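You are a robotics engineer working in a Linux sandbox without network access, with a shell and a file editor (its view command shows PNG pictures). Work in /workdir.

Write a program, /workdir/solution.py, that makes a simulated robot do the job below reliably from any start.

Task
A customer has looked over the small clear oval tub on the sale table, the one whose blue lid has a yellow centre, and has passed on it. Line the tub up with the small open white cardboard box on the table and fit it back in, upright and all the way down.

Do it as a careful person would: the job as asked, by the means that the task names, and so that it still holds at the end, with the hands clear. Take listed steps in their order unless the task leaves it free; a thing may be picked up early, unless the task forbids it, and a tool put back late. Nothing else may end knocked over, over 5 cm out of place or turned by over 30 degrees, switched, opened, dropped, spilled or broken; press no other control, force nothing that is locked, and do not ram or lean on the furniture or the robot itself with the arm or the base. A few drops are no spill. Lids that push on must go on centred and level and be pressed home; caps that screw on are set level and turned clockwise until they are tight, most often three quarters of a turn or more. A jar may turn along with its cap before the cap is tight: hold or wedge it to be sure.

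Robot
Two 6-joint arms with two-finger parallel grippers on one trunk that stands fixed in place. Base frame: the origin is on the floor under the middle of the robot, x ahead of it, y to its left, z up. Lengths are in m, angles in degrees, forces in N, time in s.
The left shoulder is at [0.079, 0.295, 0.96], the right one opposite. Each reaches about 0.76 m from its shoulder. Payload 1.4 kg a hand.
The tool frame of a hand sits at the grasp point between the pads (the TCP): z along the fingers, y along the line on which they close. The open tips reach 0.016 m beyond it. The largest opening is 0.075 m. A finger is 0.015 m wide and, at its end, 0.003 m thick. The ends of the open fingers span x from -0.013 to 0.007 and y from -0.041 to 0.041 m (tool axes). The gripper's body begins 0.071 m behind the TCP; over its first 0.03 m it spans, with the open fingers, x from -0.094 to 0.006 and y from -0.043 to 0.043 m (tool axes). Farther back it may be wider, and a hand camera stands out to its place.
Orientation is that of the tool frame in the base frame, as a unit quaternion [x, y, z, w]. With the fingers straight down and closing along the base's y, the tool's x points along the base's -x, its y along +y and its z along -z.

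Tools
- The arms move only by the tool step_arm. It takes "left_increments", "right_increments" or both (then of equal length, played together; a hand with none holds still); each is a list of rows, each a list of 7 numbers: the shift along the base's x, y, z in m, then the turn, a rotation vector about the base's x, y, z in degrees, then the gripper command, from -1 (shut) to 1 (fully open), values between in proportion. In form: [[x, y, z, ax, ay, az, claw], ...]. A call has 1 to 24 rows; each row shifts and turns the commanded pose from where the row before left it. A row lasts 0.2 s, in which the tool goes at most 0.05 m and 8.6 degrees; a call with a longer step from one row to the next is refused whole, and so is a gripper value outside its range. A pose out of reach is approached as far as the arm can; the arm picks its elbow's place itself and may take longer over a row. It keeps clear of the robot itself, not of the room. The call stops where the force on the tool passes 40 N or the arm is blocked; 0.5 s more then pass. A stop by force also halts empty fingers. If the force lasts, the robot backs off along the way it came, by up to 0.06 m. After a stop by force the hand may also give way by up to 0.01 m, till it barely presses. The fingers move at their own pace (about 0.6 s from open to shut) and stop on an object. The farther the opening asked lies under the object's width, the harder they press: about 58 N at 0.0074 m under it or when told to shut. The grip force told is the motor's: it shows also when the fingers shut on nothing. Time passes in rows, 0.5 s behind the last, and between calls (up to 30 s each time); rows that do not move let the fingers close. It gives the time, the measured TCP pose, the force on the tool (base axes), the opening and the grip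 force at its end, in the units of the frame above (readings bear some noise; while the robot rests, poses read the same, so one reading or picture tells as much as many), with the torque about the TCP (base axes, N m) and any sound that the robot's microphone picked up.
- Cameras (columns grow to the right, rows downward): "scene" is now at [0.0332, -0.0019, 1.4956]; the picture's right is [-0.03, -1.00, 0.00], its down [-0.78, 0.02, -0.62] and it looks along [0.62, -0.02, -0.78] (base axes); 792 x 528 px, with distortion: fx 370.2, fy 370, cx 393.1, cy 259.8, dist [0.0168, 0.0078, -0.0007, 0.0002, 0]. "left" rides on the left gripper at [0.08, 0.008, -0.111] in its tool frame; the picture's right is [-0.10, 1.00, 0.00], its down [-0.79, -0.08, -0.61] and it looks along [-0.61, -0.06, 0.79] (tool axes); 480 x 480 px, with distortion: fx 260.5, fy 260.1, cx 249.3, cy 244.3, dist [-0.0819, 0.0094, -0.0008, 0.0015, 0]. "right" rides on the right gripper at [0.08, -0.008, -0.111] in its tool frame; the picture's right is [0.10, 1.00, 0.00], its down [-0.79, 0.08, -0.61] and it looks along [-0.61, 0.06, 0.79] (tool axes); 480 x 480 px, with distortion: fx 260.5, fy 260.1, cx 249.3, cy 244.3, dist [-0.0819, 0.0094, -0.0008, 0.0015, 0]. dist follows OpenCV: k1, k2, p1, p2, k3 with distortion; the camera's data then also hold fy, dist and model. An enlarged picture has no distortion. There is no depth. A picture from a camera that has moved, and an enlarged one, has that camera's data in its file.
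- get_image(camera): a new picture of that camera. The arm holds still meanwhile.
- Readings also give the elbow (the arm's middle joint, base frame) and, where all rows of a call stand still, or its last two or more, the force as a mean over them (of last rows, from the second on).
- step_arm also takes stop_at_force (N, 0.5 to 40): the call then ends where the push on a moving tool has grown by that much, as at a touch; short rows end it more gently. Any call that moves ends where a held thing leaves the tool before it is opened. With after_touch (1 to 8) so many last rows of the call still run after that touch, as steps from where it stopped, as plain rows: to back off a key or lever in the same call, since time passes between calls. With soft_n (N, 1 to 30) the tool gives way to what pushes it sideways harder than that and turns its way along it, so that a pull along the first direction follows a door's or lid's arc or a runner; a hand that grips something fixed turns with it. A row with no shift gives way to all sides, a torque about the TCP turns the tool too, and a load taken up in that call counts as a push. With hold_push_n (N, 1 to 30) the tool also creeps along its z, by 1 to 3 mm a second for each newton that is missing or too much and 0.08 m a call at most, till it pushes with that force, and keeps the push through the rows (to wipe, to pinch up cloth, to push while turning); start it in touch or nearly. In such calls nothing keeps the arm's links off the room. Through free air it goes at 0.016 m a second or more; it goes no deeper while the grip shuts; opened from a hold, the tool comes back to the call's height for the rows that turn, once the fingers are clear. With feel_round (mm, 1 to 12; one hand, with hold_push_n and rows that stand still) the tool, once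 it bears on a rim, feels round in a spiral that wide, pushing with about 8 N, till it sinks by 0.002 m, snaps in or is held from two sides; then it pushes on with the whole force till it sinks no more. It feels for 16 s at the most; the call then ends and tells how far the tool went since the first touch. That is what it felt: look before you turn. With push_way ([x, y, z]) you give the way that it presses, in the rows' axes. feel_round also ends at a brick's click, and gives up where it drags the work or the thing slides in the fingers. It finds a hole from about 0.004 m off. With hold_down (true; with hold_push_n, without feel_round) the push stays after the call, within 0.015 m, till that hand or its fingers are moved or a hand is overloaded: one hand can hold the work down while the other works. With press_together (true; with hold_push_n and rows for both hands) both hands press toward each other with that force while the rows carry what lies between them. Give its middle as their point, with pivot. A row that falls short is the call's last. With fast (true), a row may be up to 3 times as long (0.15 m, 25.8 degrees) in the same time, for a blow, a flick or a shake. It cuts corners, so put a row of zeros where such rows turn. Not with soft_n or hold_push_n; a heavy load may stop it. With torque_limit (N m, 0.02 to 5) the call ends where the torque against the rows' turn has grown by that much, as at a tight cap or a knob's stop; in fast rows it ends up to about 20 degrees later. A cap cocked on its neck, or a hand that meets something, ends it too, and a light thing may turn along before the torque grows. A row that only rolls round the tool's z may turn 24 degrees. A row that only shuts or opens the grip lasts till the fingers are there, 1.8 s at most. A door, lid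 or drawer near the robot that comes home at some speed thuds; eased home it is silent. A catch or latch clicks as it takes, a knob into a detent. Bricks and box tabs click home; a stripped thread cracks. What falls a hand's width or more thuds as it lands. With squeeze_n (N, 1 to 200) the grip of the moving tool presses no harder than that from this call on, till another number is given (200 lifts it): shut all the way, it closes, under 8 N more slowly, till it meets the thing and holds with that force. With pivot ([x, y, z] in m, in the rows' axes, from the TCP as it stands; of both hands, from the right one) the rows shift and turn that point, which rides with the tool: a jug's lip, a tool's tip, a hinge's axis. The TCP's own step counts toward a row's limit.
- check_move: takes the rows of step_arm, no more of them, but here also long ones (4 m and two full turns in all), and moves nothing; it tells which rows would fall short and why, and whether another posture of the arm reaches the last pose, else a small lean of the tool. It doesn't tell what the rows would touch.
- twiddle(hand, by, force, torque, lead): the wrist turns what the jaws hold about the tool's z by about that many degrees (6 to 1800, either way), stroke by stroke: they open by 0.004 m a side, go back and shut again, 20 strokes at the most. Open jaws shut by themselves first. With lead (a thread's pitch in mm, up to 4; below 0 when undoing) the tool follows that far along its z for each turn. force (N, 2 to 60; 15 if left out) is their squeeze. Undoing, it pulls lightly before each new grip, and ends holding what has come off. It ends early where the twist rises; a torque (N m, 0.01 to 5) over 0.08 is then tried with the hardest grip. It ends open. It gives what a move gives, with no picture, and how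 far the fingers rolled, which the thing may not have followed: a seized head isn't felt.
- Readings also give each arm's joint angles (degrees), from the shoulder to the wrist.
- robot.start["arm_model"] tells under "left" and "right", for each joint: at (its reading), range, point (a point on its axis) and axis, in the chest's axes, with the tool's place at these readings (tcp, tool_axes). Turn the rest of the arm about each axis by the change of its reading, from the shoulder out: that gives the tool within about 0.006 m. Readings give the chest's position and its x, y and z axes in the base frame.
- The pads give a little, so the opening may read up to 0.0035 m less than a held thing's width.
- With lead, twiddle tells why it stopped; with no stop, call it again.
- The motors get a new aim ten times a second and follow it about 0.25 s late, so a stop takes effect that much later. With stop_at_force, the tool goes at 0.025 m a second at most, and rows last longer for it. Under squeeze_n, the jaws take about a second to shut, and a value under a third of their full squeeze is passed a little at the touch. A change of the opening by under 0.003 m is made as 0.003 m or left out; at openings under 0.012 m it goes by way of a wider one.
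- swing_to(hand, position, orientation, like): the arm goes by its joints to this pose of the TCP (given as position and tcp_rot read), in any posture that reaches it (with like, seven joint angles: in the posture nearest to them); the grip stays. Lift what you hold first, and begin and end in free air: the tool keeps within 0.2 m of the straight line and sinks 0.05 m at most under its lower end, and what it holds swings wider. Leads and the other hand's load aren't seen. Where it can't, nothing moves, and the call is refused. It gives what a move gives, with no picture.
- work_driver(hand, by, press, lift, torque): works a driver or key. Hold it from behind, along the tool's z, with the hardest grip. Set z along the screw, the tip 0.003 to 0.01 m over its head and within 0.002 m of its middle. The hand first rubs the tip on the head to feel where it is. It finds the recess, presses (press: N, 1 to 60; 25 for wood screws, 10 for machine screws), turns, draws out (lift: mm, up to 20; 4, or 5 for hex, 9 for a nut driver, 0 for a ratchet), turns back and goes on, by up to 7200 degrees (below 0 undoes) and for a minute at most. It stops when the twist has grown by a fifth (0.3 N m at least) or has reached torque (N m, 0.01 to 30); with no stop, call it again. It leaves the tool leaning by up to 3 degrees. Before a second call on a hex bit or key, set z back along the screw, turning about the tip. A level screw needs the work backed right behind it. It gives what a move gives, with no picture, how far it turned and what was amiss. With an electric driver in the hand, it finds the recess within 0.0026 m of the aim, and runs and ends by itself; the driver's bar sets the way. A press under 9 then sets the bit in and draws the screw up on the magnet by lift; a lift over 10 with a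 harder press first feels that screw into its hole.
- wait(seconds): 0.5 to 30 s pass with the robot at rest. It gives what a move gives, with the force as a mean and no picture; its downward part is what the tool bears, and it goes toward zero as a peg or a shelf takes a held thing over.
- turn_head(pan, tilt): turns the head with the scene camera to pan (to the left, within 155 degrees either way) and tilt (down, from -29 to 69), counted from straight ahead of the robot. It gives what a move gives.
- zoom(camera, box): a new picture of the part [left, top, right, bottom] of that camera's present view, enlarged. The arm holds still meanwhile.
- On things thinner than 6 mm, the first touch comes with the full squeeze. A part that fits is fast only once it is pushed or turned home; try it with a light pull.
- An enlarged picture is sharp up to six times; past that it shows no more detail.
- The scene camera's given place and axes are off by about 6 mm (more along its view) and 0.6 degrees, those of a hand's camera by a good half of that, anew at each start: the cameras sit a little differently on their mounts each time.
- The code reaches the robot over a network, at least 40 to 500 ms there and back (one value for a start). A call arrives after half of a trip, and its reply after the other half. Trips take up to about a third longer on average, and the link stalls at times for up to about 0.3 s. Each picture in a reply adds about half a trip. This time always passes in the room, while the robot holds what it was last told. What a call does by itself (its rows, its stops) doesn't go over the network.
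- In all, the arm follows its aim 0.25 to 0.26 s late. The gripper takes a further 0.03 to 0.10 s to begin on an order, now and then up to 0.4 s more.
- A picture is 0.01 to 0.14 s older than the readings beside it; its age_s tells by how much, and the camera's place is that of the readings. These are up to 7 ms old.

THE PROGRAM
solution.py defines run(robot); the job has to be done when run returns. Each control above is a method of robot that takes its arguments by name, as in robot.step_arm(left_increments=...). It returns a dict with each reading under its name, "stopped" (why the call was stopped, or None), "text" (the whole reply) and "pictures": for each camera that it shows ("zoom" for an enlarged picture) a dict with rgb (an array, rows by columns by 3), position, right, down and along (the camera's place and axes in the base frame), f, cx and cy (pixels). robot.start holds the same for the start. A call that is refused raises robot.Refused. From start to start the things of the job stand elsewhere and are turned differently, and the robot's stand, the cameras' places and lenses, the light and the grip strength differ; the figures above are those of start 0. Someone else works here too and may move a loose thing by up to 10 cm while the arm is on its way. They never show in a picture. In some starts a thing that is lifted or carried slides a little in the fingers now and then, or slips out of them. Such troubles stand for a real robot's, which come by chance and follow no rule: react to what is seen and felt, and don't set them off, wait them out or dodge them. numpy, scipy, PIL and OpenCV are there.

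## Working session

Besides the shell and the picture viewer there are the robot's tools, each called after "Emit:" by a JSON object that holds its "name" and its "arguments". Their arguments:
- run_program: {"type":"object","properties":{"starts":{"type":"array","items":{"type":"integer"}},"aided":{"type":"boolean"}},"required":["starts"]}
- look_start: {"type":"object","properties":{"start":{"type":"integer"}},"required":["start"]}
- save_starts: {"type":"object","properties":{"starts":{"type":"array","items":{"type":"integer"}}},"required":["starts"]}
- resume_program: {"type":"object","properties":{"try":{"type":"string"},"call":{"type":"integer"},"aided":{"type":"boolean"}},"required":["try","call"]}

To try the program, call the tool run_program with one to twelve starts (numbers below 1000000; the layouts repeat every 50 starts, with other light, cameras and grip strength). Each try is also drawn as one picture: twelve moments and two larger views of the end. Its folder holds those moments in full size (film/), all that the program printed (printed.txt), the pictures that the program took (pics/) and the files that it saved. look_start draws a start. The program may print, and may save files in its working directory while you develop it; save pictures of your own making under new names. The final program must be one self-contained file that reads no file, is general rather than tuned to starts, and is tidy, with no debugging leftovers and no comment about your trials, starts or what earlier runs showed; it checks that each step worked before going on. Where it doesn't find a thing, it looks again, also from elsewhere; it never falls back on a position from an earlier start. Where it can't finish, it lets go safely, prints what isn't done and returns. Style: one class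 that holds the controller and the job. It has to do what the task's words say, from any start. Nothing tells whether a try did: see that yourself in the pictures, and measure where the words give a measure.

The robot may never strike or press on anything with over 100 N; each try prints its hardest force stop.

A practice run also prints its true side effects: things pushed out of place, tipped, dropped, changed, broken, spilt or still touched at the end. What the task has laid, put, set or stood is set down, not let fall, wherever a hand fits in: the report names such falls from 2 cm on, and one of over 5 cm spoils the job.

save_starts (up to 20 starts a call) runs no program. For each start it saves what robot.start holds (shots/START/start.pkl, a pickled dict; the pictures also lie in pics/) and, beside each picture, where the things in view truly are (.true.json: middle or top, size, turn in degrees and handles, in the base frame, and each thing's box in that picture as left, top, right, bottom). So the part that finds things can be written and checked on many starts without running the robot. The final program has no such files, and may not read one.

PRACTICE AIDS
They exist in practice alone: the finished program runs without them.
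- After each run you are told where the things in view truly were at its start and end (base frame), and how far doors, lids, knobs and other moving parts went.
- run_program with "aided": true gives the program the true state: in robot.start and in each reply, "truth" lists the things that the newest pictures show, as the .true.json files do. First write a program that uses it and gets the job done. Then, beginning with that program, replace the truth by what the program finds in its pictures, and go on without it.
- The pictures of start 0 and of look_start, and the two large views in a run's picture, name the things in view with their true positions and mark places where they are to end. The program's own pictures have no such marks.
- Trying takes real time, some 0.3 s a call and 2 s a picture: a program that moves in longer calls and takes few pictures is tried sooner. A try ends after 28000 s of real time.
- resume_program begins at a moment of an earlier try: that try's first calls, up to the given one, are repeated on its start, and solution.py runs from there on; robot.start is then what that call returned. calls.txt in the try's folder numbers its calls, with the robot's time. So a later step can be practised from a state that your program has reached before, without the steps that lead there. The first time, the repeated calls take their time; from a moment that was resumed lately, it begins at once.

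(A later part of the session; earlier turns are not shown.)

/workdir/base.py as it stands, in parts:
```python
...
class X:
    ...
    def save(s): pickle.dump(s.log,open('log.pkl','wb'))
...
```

Emit:
{"name": "run_program", "arguments": {"starts": [310001,420002,530006,640007,750010,860011,970014,180017,290018,345622,456724,567843]}}

```text
start 310001: the program ran to its end; ended at 100 s after 92 calls; force stops 0; side effects: none; picture: runs/029_start310001/film.png
truly, at the start (base frame, m): oval tub middle [0.608, 0.202, 0.85], turned 83.0 degrees; white box top [0.559, 0.005, 0.804], turned 22.0 degrees; oval tub lid middle [0.608, 0.202, 0.896], turned 83.0 degrees; small cardboard tray middle [0.559, 0.005, 0.827], turned 22.0 degrees
truly, at the end (base frame, m): oval tub middle [0.559, 0.005, 0.854], turned 112.0 degrees; white box top [0.559, 0.005, 0.804], turned 22.0 degrees
truly, parts that move: kitchen scale tare button slides from 0 (shut) to 2 (open) mm: -0 at the start, -0 to -0 on the way, -0 at the end; pepper-labeled shaker flap turns from 0 (shut) to 120 (open) degrees: -0 at the start, -0 to -0 on the way, -0 at the end; scale power switch slides from 0 (shut) to 8 (open) mm: 0 at the start, 0 to 0 on the way, 0 at the end; salt-labeled shaker flap turns from 0 (shut) to 120 (open) degrees: -0 at the start, -0 to -0 on the way, -0 at the end
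Done: the tub stands lined up in the box.

start 420002: the program ran to its end; ended at 150 s after 133 calls; force stops 0; side effects: none; picture: runs/029_start420002/film.png
truly, at the start (base frame, m): oval tub middle [0.676, 0.228, 0.85], turned 155.0 degrees; oval tub lid middle [0.676, 0.228, 0.896], turned 155.0 degrees; small cardboard tray middle [0.613, 0.054, 0.827], turned 176.0 degrees
truly, at the end (base frame, m): oval tub middle [0.616, 0.058, 0.854], turned 86.0 degrees; white box top [0.613, 0.054, 0.804], turned 176.0 degrees
truly, parts that move: scale power switch slides from 0 (shut) to 8 (open) mm: 0 at the start, 0 to 0 on the way, 0 at the end; kitchen scale tare button slides from 0 (shut) to 2 (open) mm: -0 at the start, -0 to -0 on the way, -0 at the end; pepper-labeled shaker flap turns from 0 (shut) to 120 (open) degrees: -0 at the start, -0 to -0 on the way, -0 at the end; salt-labeled shaker flap turns from 0 (shut) to 120 (open) degrees: -0 at the start, -0 to -0 on the way, -0 at the end; dial turns from 0 (shut) to 355 (open) degrees: 0 at the start, 0 to 0 on the way, 0 at the end
Done: the tub stands lined up in the box.

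start 530006: the program ran to its end; ended at 128 s after 118 calls; force stops 0; side effects: none; picture: runs/029_start530006/film.png
truly, at the start (base frame, m): oval tub middle [0.618, 0.157, 0.85], turned 143.0 degrees; white box top [0.59, 0.001, 0.804], turned -90.0 degrees; oval tub lid middle [0.618, 0.157, 0.896], turned 143.0 degrees; small cardboard tray middle [0.59, 0.001, 0.827], turned -90.0 degrees
truly, at the end (base frame, m): oval tub middle [0.591, 0.001, 0.854], turned -180.0 degrees; white box top [0.59, 0.001, 0.804], turned -90.0 degrees
truly, parts that move: kitchen scale tare button slides from 0 (shut) to 2 (open) mm: -0 at the start, -0 to -0 on the way, -0 at the end; pepper-labeled shaker flap turns from 0 (shut) to 120 (open) degrees: -0 at the start, -0 to -0 on the way, -0 at the end; salt-labeled shaker flap turns from 0 (shut) to 120 (open) degrees: -0 at the start, -0 to -0 on the way, -0 at the end; scale power switch slides from 0 (shut) to 8 (open) mm: 0 at the start, 0 to 0 on the way, 0 at the end
Done: the tub stands lined up in the box.

start 640007: the program ran to its end; ended at 94 s after 97 calls; force stops 0; side effects: none; picture: runs/029_start640007/film.png
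truly, at the start (base frame, m): oval tub middle [0.508, 0.266, 0.85], turned -109.0 degrees; white box top [0.526, -0.023, 0.804], turned -85.0 degrees; small cardboard tray middle [0.526, -0.023, 0.827], turned -85.0 degrees; oval tub lid middle [0.508, 0.266, 0.896], turned -109.0 degrees
truly, at the end (base frame, m): oval tub middle [0.527, -0.02, 0.854], turned -173.0 degrees; white box top [0.526, -0.023, 0.804], turned -85.0 degrees
truly, parts that move: kitchen scale tare button slides from 0 (shut) to 2 (open) mm: -0 at the start, -0 to -0 on the way, -0 at the end; pepper-labeled shaker flap turns from 0 (shut) to 120 (open) degrees: -0 at the start, -0 to -0 on the way, -0 at the end; salt-labeled shaker flap turns from 0 (shut) to 120 (open) degrees: -0 at the start, -0 to -0 on the way, -0 at the end; scale power switch slides from 0 (shut) to 8 (open) mm: 0 at the start, 0 to 0 on the way, 0 at the end
Done: the tub stands lined up in the box.

start 750010: the program ran to its end; ended at 108 s after 114 calls; force stops 0; side effects: none; picture: runs/029_start750010/film.png
truly, at the start (base frame, m): oval tub middle [0.527, 0.172, 0.85], turned 50.0 degrees; white box top [0.565, -0.101, 0.804], turned -103.0 degrees; small cardboard tray middle [0.565, -0.101, 0.827], turned -103.0 degrees; oval tub lid middle [0.527, 0.172, 0.896], turned 50.0 degrees
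truly, at the end (base frame, m): oval tub middle [0.566, -0.099, 0.854], turned -13.0 degrees; white box top [0.565, -0.101, 0.804], turned -103.0 degrees; oval tub lid middle [0.566, -0.099, 0.9], turned -13.0 degrees
truly, parts that move: kitchen scale tare button slides from 0 (shut) to 2 (open) mm: -0 at the start, -0 to -0 on the way, -0 at the end; pepper-labeled shaker flap turns from 0 (shut) to 120 (open) degrees: -0 at the start, -0 to -0 on the way, -0 at the end; scale power switch slides from 0 (shut) to 8 (open) mm: 0 at the start, 0 to 0 on the way, 0 at the end; salt-labeled shaker flap turns from 0 (shut) to 120 (open) degrees: -0 at the start, -0 to -0 on the way, -0 at the end
Done: the tub stands lined up in the box.

start 860011: the program ran to its end; ended at 88 s after 84 calls; force stops 0; side effects: none; picture: runs/029_start860011/film.png
truly, at the start (base frame, m): oval tub middle [0.614, 0.106, 0.85], turned -120.0 degrees; white box top [0.584, -0.148, 0.804], turned 60.0 degrees; small cardboard tray middle [0.584, -0.148, 0.827], turned 60.0 degrees; oval tub lid middle [0.614, 0.106, 0.896], turned -120.0 degrees
truly, at the end (base frame, m): oval tub middle [0.583, -0.148, 0.854], turned 150.0 degrees; white box top [0.584, -0.148, 0.804], turned 60.0 degrees; oval tub lid middle [0.583, -0.148, 0.9], turned 150.0 degrees; small cardboard tray middle [0.584, -0.148, 0.827], turned 60.0 degrees
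truly, parts that move: pepper-labeled shaker flap turns from 0 (shut) to 120 (open) degrees: -0 at the start, -0 to -0 on the way, -0 at the end; kitchen scale tare button slides from 0 (shut) to 2 (open) mm: -0 at the start, -0 to -0 on the way, -0 at the end; scale power switch slides from 0 (shut) to 8 (open) mm: 0 at the start, 0 to 0 on the way, 0 at the end; salt-labeled shaker flap turns from 0 (shut) to 120 (open) degrees: -0 at the start, -0 to -0 on the way, -0 at the end; dial turns from 0 (shut) to 355 (open) degrees: 0 at the start, 0 to 0 on the way, 0 at the end
Done: the tub stands lined up in the box.

start 970014: the program ran to its end; ended at 102 s after 105 calls; force stops 0; side effects: none; picture: runs/029_start970014/film.png
truly, at the start (base frame, m): oval tub middle [0.723, 0.11, 0.85], turned -126.0 degrees; small cardboard tray middle [0.556, -0.104, 0.827], turned 179.0 degrees
truly, at the end (base frame, m): oval tub middle [0.555, -0.102, 0.854], turned -91.0 degrees; white box top [0.556, -0.104, 0.804], turned 179.0 degrees; oval tub lid middle [0.555, -0.102, 0.9], turned -91.0 degrees
truly, parts that move: pepper-labeled shaker flap turns from 0 (shut) to 120 (open) degrees: -0 at the start, -0 to -0 on the way, -0 at the end; salt-labeled shaker flap turns from 0 (shut) to 120 (open) degrees: -0 at the start, -0 to -0 on the way, -0 at the end; scale power switch slides from 0 (shut) to 8 (open) mm: 0 at the start, 0 to 0 on the way, 0 at the end; kitchen scale tare button slides from 0 (shut) to 2 (open) mm: -0 at the start, -0 to -0 on the way, -0 at the end; dial turns from 0 (shut) to 355 (open) degrees: 0 at the start, 0 to 0 on the way, 0 at the end
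Done: the tub stands lined up in the box.

start 180017: the program ran to its end; ended at 102 s after 105 calls; force stops 0; side effects: none; picture: runs/029_start180017/film.png
truly, at the start (base frame, m): oval tub middle [0.493, 0.139, 0.85], turned -70.0 degrees; white box top [0.593, -0.019, 0.804], turned -123.0 degrees; oval tub lid middle [0.493, 0.139, 0.896], turned -70.0 degrees; small cardboard tray middle [0.593, -0.019, 0.827], turned -123.0 degrees
truly, at the end (base frame, m): oval tub middle [0.591, -0.02, 0.854], turned -33.0 degrees; white box top [0.593, -0.019, 0.804], turned -123.0 degrees
truly, parts that move: pepper-labeled shaker flap turns from 0 (shut) to 120 (open) degrees: -0 at the start, -0 to -0 on the way, -0 at the end; kitchen scale tare button slides from 0 (shut) to 2 (open) mm: -0 at the start, -0 to -0 on the way, -0 at the end; scale power switch slides from 0 (shut) to 8 (open) mm: 0 at the start, 0 to 0 on the way, 0 at the end; salt-labeled shaker flap turns from 0 (shut) to 120 (open) degrees: -0 at the start, -0 to -0 on the way, -0 at the end
Done: the tub stands lined up in the box.

start 290018: the program ran to its end; ended at 107 s after 114 calls; force stops 0; side effects: none; picture: runs/029_start290018/film.png
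truly, at the start (base frame, m): oval tub middle [0.551, 0.137, 0.85], turned 42.0 degrees; white box top [0.687, -0.077, 0.804], turned -170.0 degrees; oval tub lid middle [0.551, 0.137, 0.896], turned 42.0 degrees; small cardboard tray middle [0.687, -0.077, 0.827], turned -170.0 degrees
truly, at the end (base frame, m): oval tub middle [0.686, -0.076, 0.854], turned 100.0 degrees
truly, parts that move: kitchen scale tare button slides from 0 (shut) to 2 (open) mm: -0 at the start, -0 to -0 on the way, -0 at the end; pepper-labeled shaker flap turns from 0 (shut) to 120 (open) degrees: -0 at the start, -0 to -0 on the way, -0 at the end; scale power switch slides from 0 (shut) to 8 (open) mm: 0 at the start, 0 to 0 on the way, 0 at the end; salt-labeled shaker flap turns from 0 (shut) to 120 (open) degrees: -0 at the start, -0 to -0 on the way, -0 at the end; dial turns from 0 (shut) to 355 (open) degrees: 0 at the start, 0 to 0 on the way, 0 at the end
Done: the tub stands lined up in the box.

start 345622: the program ran to its end; ended at 164 s after 135 calls; force stops 0; side effects: none; picture: runs/029_start345622/film.png
truly, at the start (base frame, m): oval tub middle [0.72, 0.03, 0.85], turned 73.0 degrees; white box top [0.639, -0.134, 0.804], turned 26.0 degrees; small cardboard tray middle [0.639, -0.134, 0.827], turned 26.0 degrees
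truly, at the end (base frame, m): oval tub middle [0.639, -0.135, 0.854], turned 116.0 degrees; white box top [0.639, -0.134, 0.804], turned 26.0 degrees
truly, parts that move: pepper-labeled shaker flap turns from 0 (shut) to 120 (open) degrees: -0 at the start, -0 to -0 on the way, -0 at the end; salt-labeled shaker flap turns from 0 (shut) to 120 (open) degrees: -0 at the start, -0 to -0 on the way, -0 at the end; scale power switch slides from 0 (shut) to 8 (open) mm: 0 at the start, 0 to 0 on the way, 0 at the end; kitchen scale tare button slides from 0 (shut) to 2 (open) mm: -0 at the start, -0 to -0 on the way, -0 at the end; dial turns from 0 (shut) to 355 (open) degrees: 0 at the start, 0 to 0 on the way, 0 at the end
Done: the tub stands lined up in the box.

start 456724: the program ran to its end; ended at 83 s after 84 calls; force stops 0; side effects: none; picture: runs/029_start456724/film.png
truly, at the start (base frame, m): oval tub middle [0.516, 0.013, 0.85], turned -83.0 degrees; oval tub lid middle [0.516, 0.013, 0.896], turned -83.0 degrees; small cardboard tray middle [0.611, -0.182, 0.827], turned 171.0 degrees
truly, at the end (base frame, m): oval tub middle [0.61, -0.181, 0.854], turned -100.0 degrees; oval tub lid middle [0.61, -0.181, 0.9], turned -100.0 degrees; small cardboard tray middle [0.611, -0.182, 0.827], turned 171.0 degrees
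truly, parts that move: scale power switch slides from 0 (shut) to 8 (open) mm: 0 at the start, 0 to 0 on the way, 0 at the end; kitchen scale tare button slides from 0 (shut) to 2 (open) mm: -0 at the start, -0 to -0 on the way, -0 at the end; pepper-labeled shaker flap turns from 0 (shut) to 120 (open) degrees: -0 at the start, -0 to -0 on the way, -0 at the end; salt-labeled shaker flap turns from 0 (shut) to 120 (open) degrees: -0 at the start, -0 to -0 on the way, -0 at the end; dial turns from 0 (shut) to 355 (open) degrees: 0 at the start, 0 to 0 on the way, 0 at the end
Done: the tub stands lined up in the box.

start 567843: the program ran to its end; ended at 74 s after 77 calls; force stops 0; side effects: none; picture: runs/029_start567843/film.png
truly, at the start (base frame, m): oval tub middle [0.53, 0.083, 0.85], turned -40.0 degrees; white box top [0.608, -0.094, 0.804], turned -2.0 degrees; oval tub lid middle [0.53, 0.083, 0.896], turned -40.0 degrees; small cardboard tray middle [0.608, -0.094, 0.827], turned -2.0 degrees
truly, at the end (base frame, m): oval tub middle [0.609, -0.095, 0.854], turned -91.0 degrees; white box top [0.608, -0.094, 0.804], turned -2.0 degrees
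truly, parts that move: pepper-labeled shaker flap turns from 0 (shut) to 120 (open) degrees: -0 at the start, -0 to -0 on the way, -0 at the end; salt-labeled shaker flap turns from 0 (shut) to 120 (open) degrees: -0 at the start, -0 to -0 on the way, -0 at the end; kitchen scale tare button slides from 0 (shut) to 2 (open) mm: -0 at the start, -0 to -0 on the way, -0 at the end; scale power switch slides from 0 (shut) to 8 (open) mm: 0 at the start, 0 to 0 on the way, 0 at the end
Done: the tub stands lined up in the box.
```

```bash
cd /workdir && md5sum solution.py old/final_v2.py && cat runs/02[789]_start*/printed.txt | sort | uniq -c && python - <<'EOF'
import glob
from PIL import Image,ImageDraw
ds=sorted(glob.glob('/workdir/runs/02[789]_start*'))
o=Image.new('RGB',(6*255,6*170))
for k,d in enumerate(ds):
    i=Image.open(sorted(glob.glob(d+'/pics/*_zoom.png'))[-1]).convert('RGB').resize((255,170))
    ImageDraw.Draw(i).text((3,3),d.split('start')[-1],fill='white'); o.paste(i,(255*(k%6),170*(k//6)))
o.save('/workdir/v/ends_final.png')
EOF
```

```text
1686fb9efb9f4b19f8a75ad159202bb7  solution.py
1686fb9efb9f4b19f8a75ad159202bb7  old/final_v2.py
     36 Done: the tub stands lined up in the box.
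```

View /workdir/v/ends_final.png

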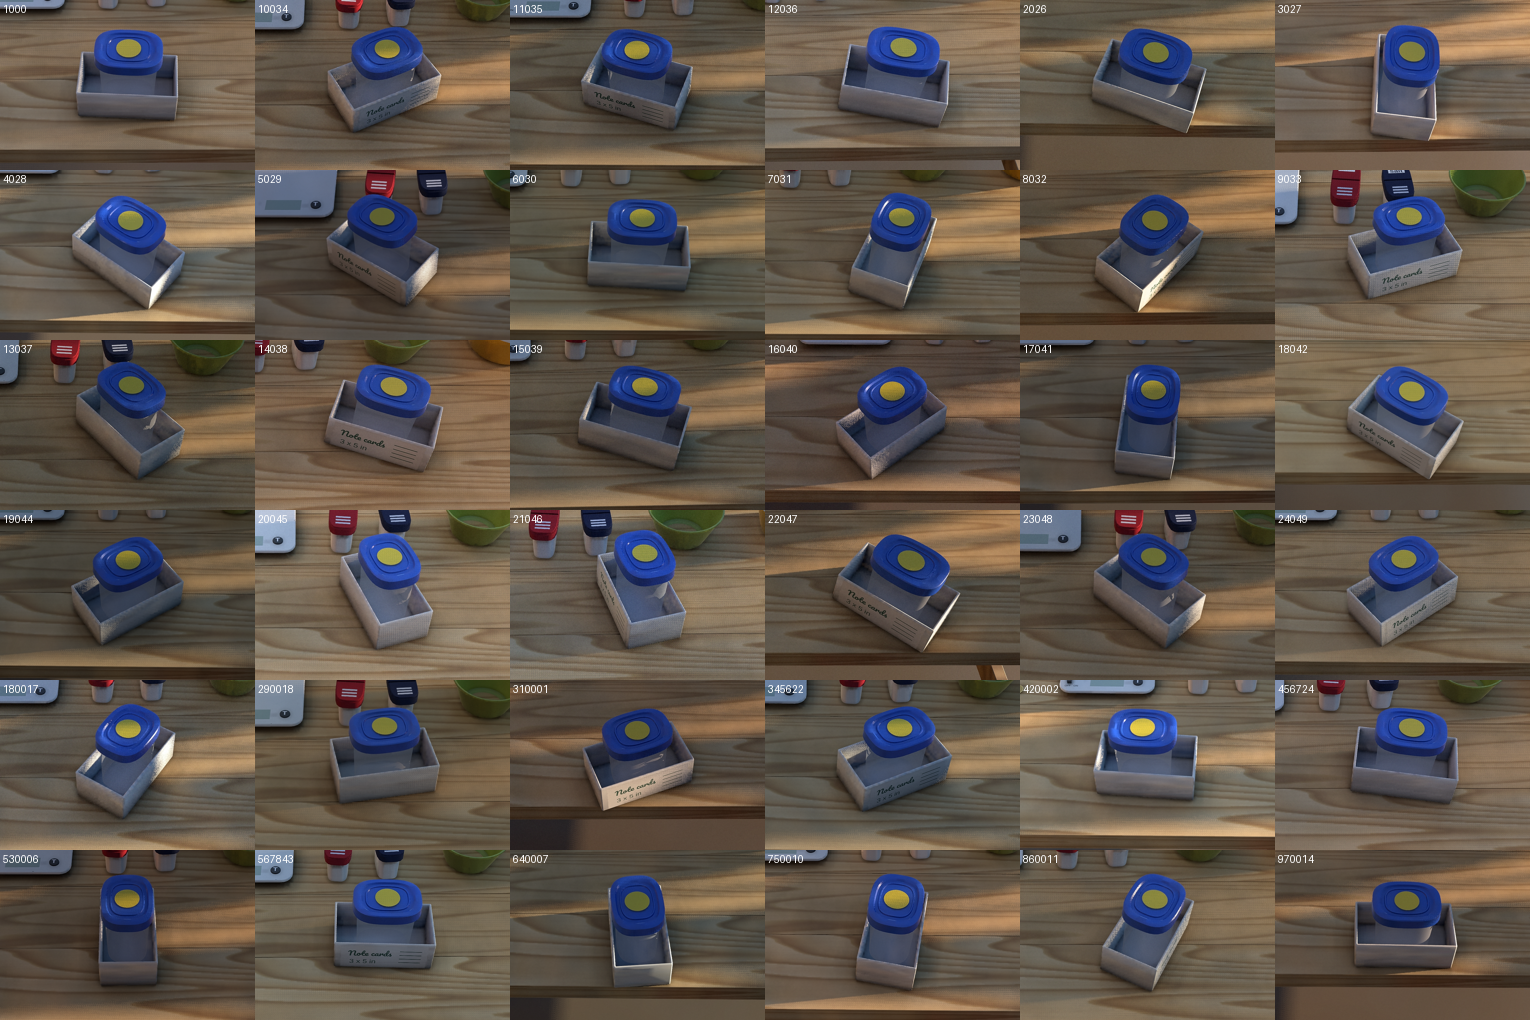

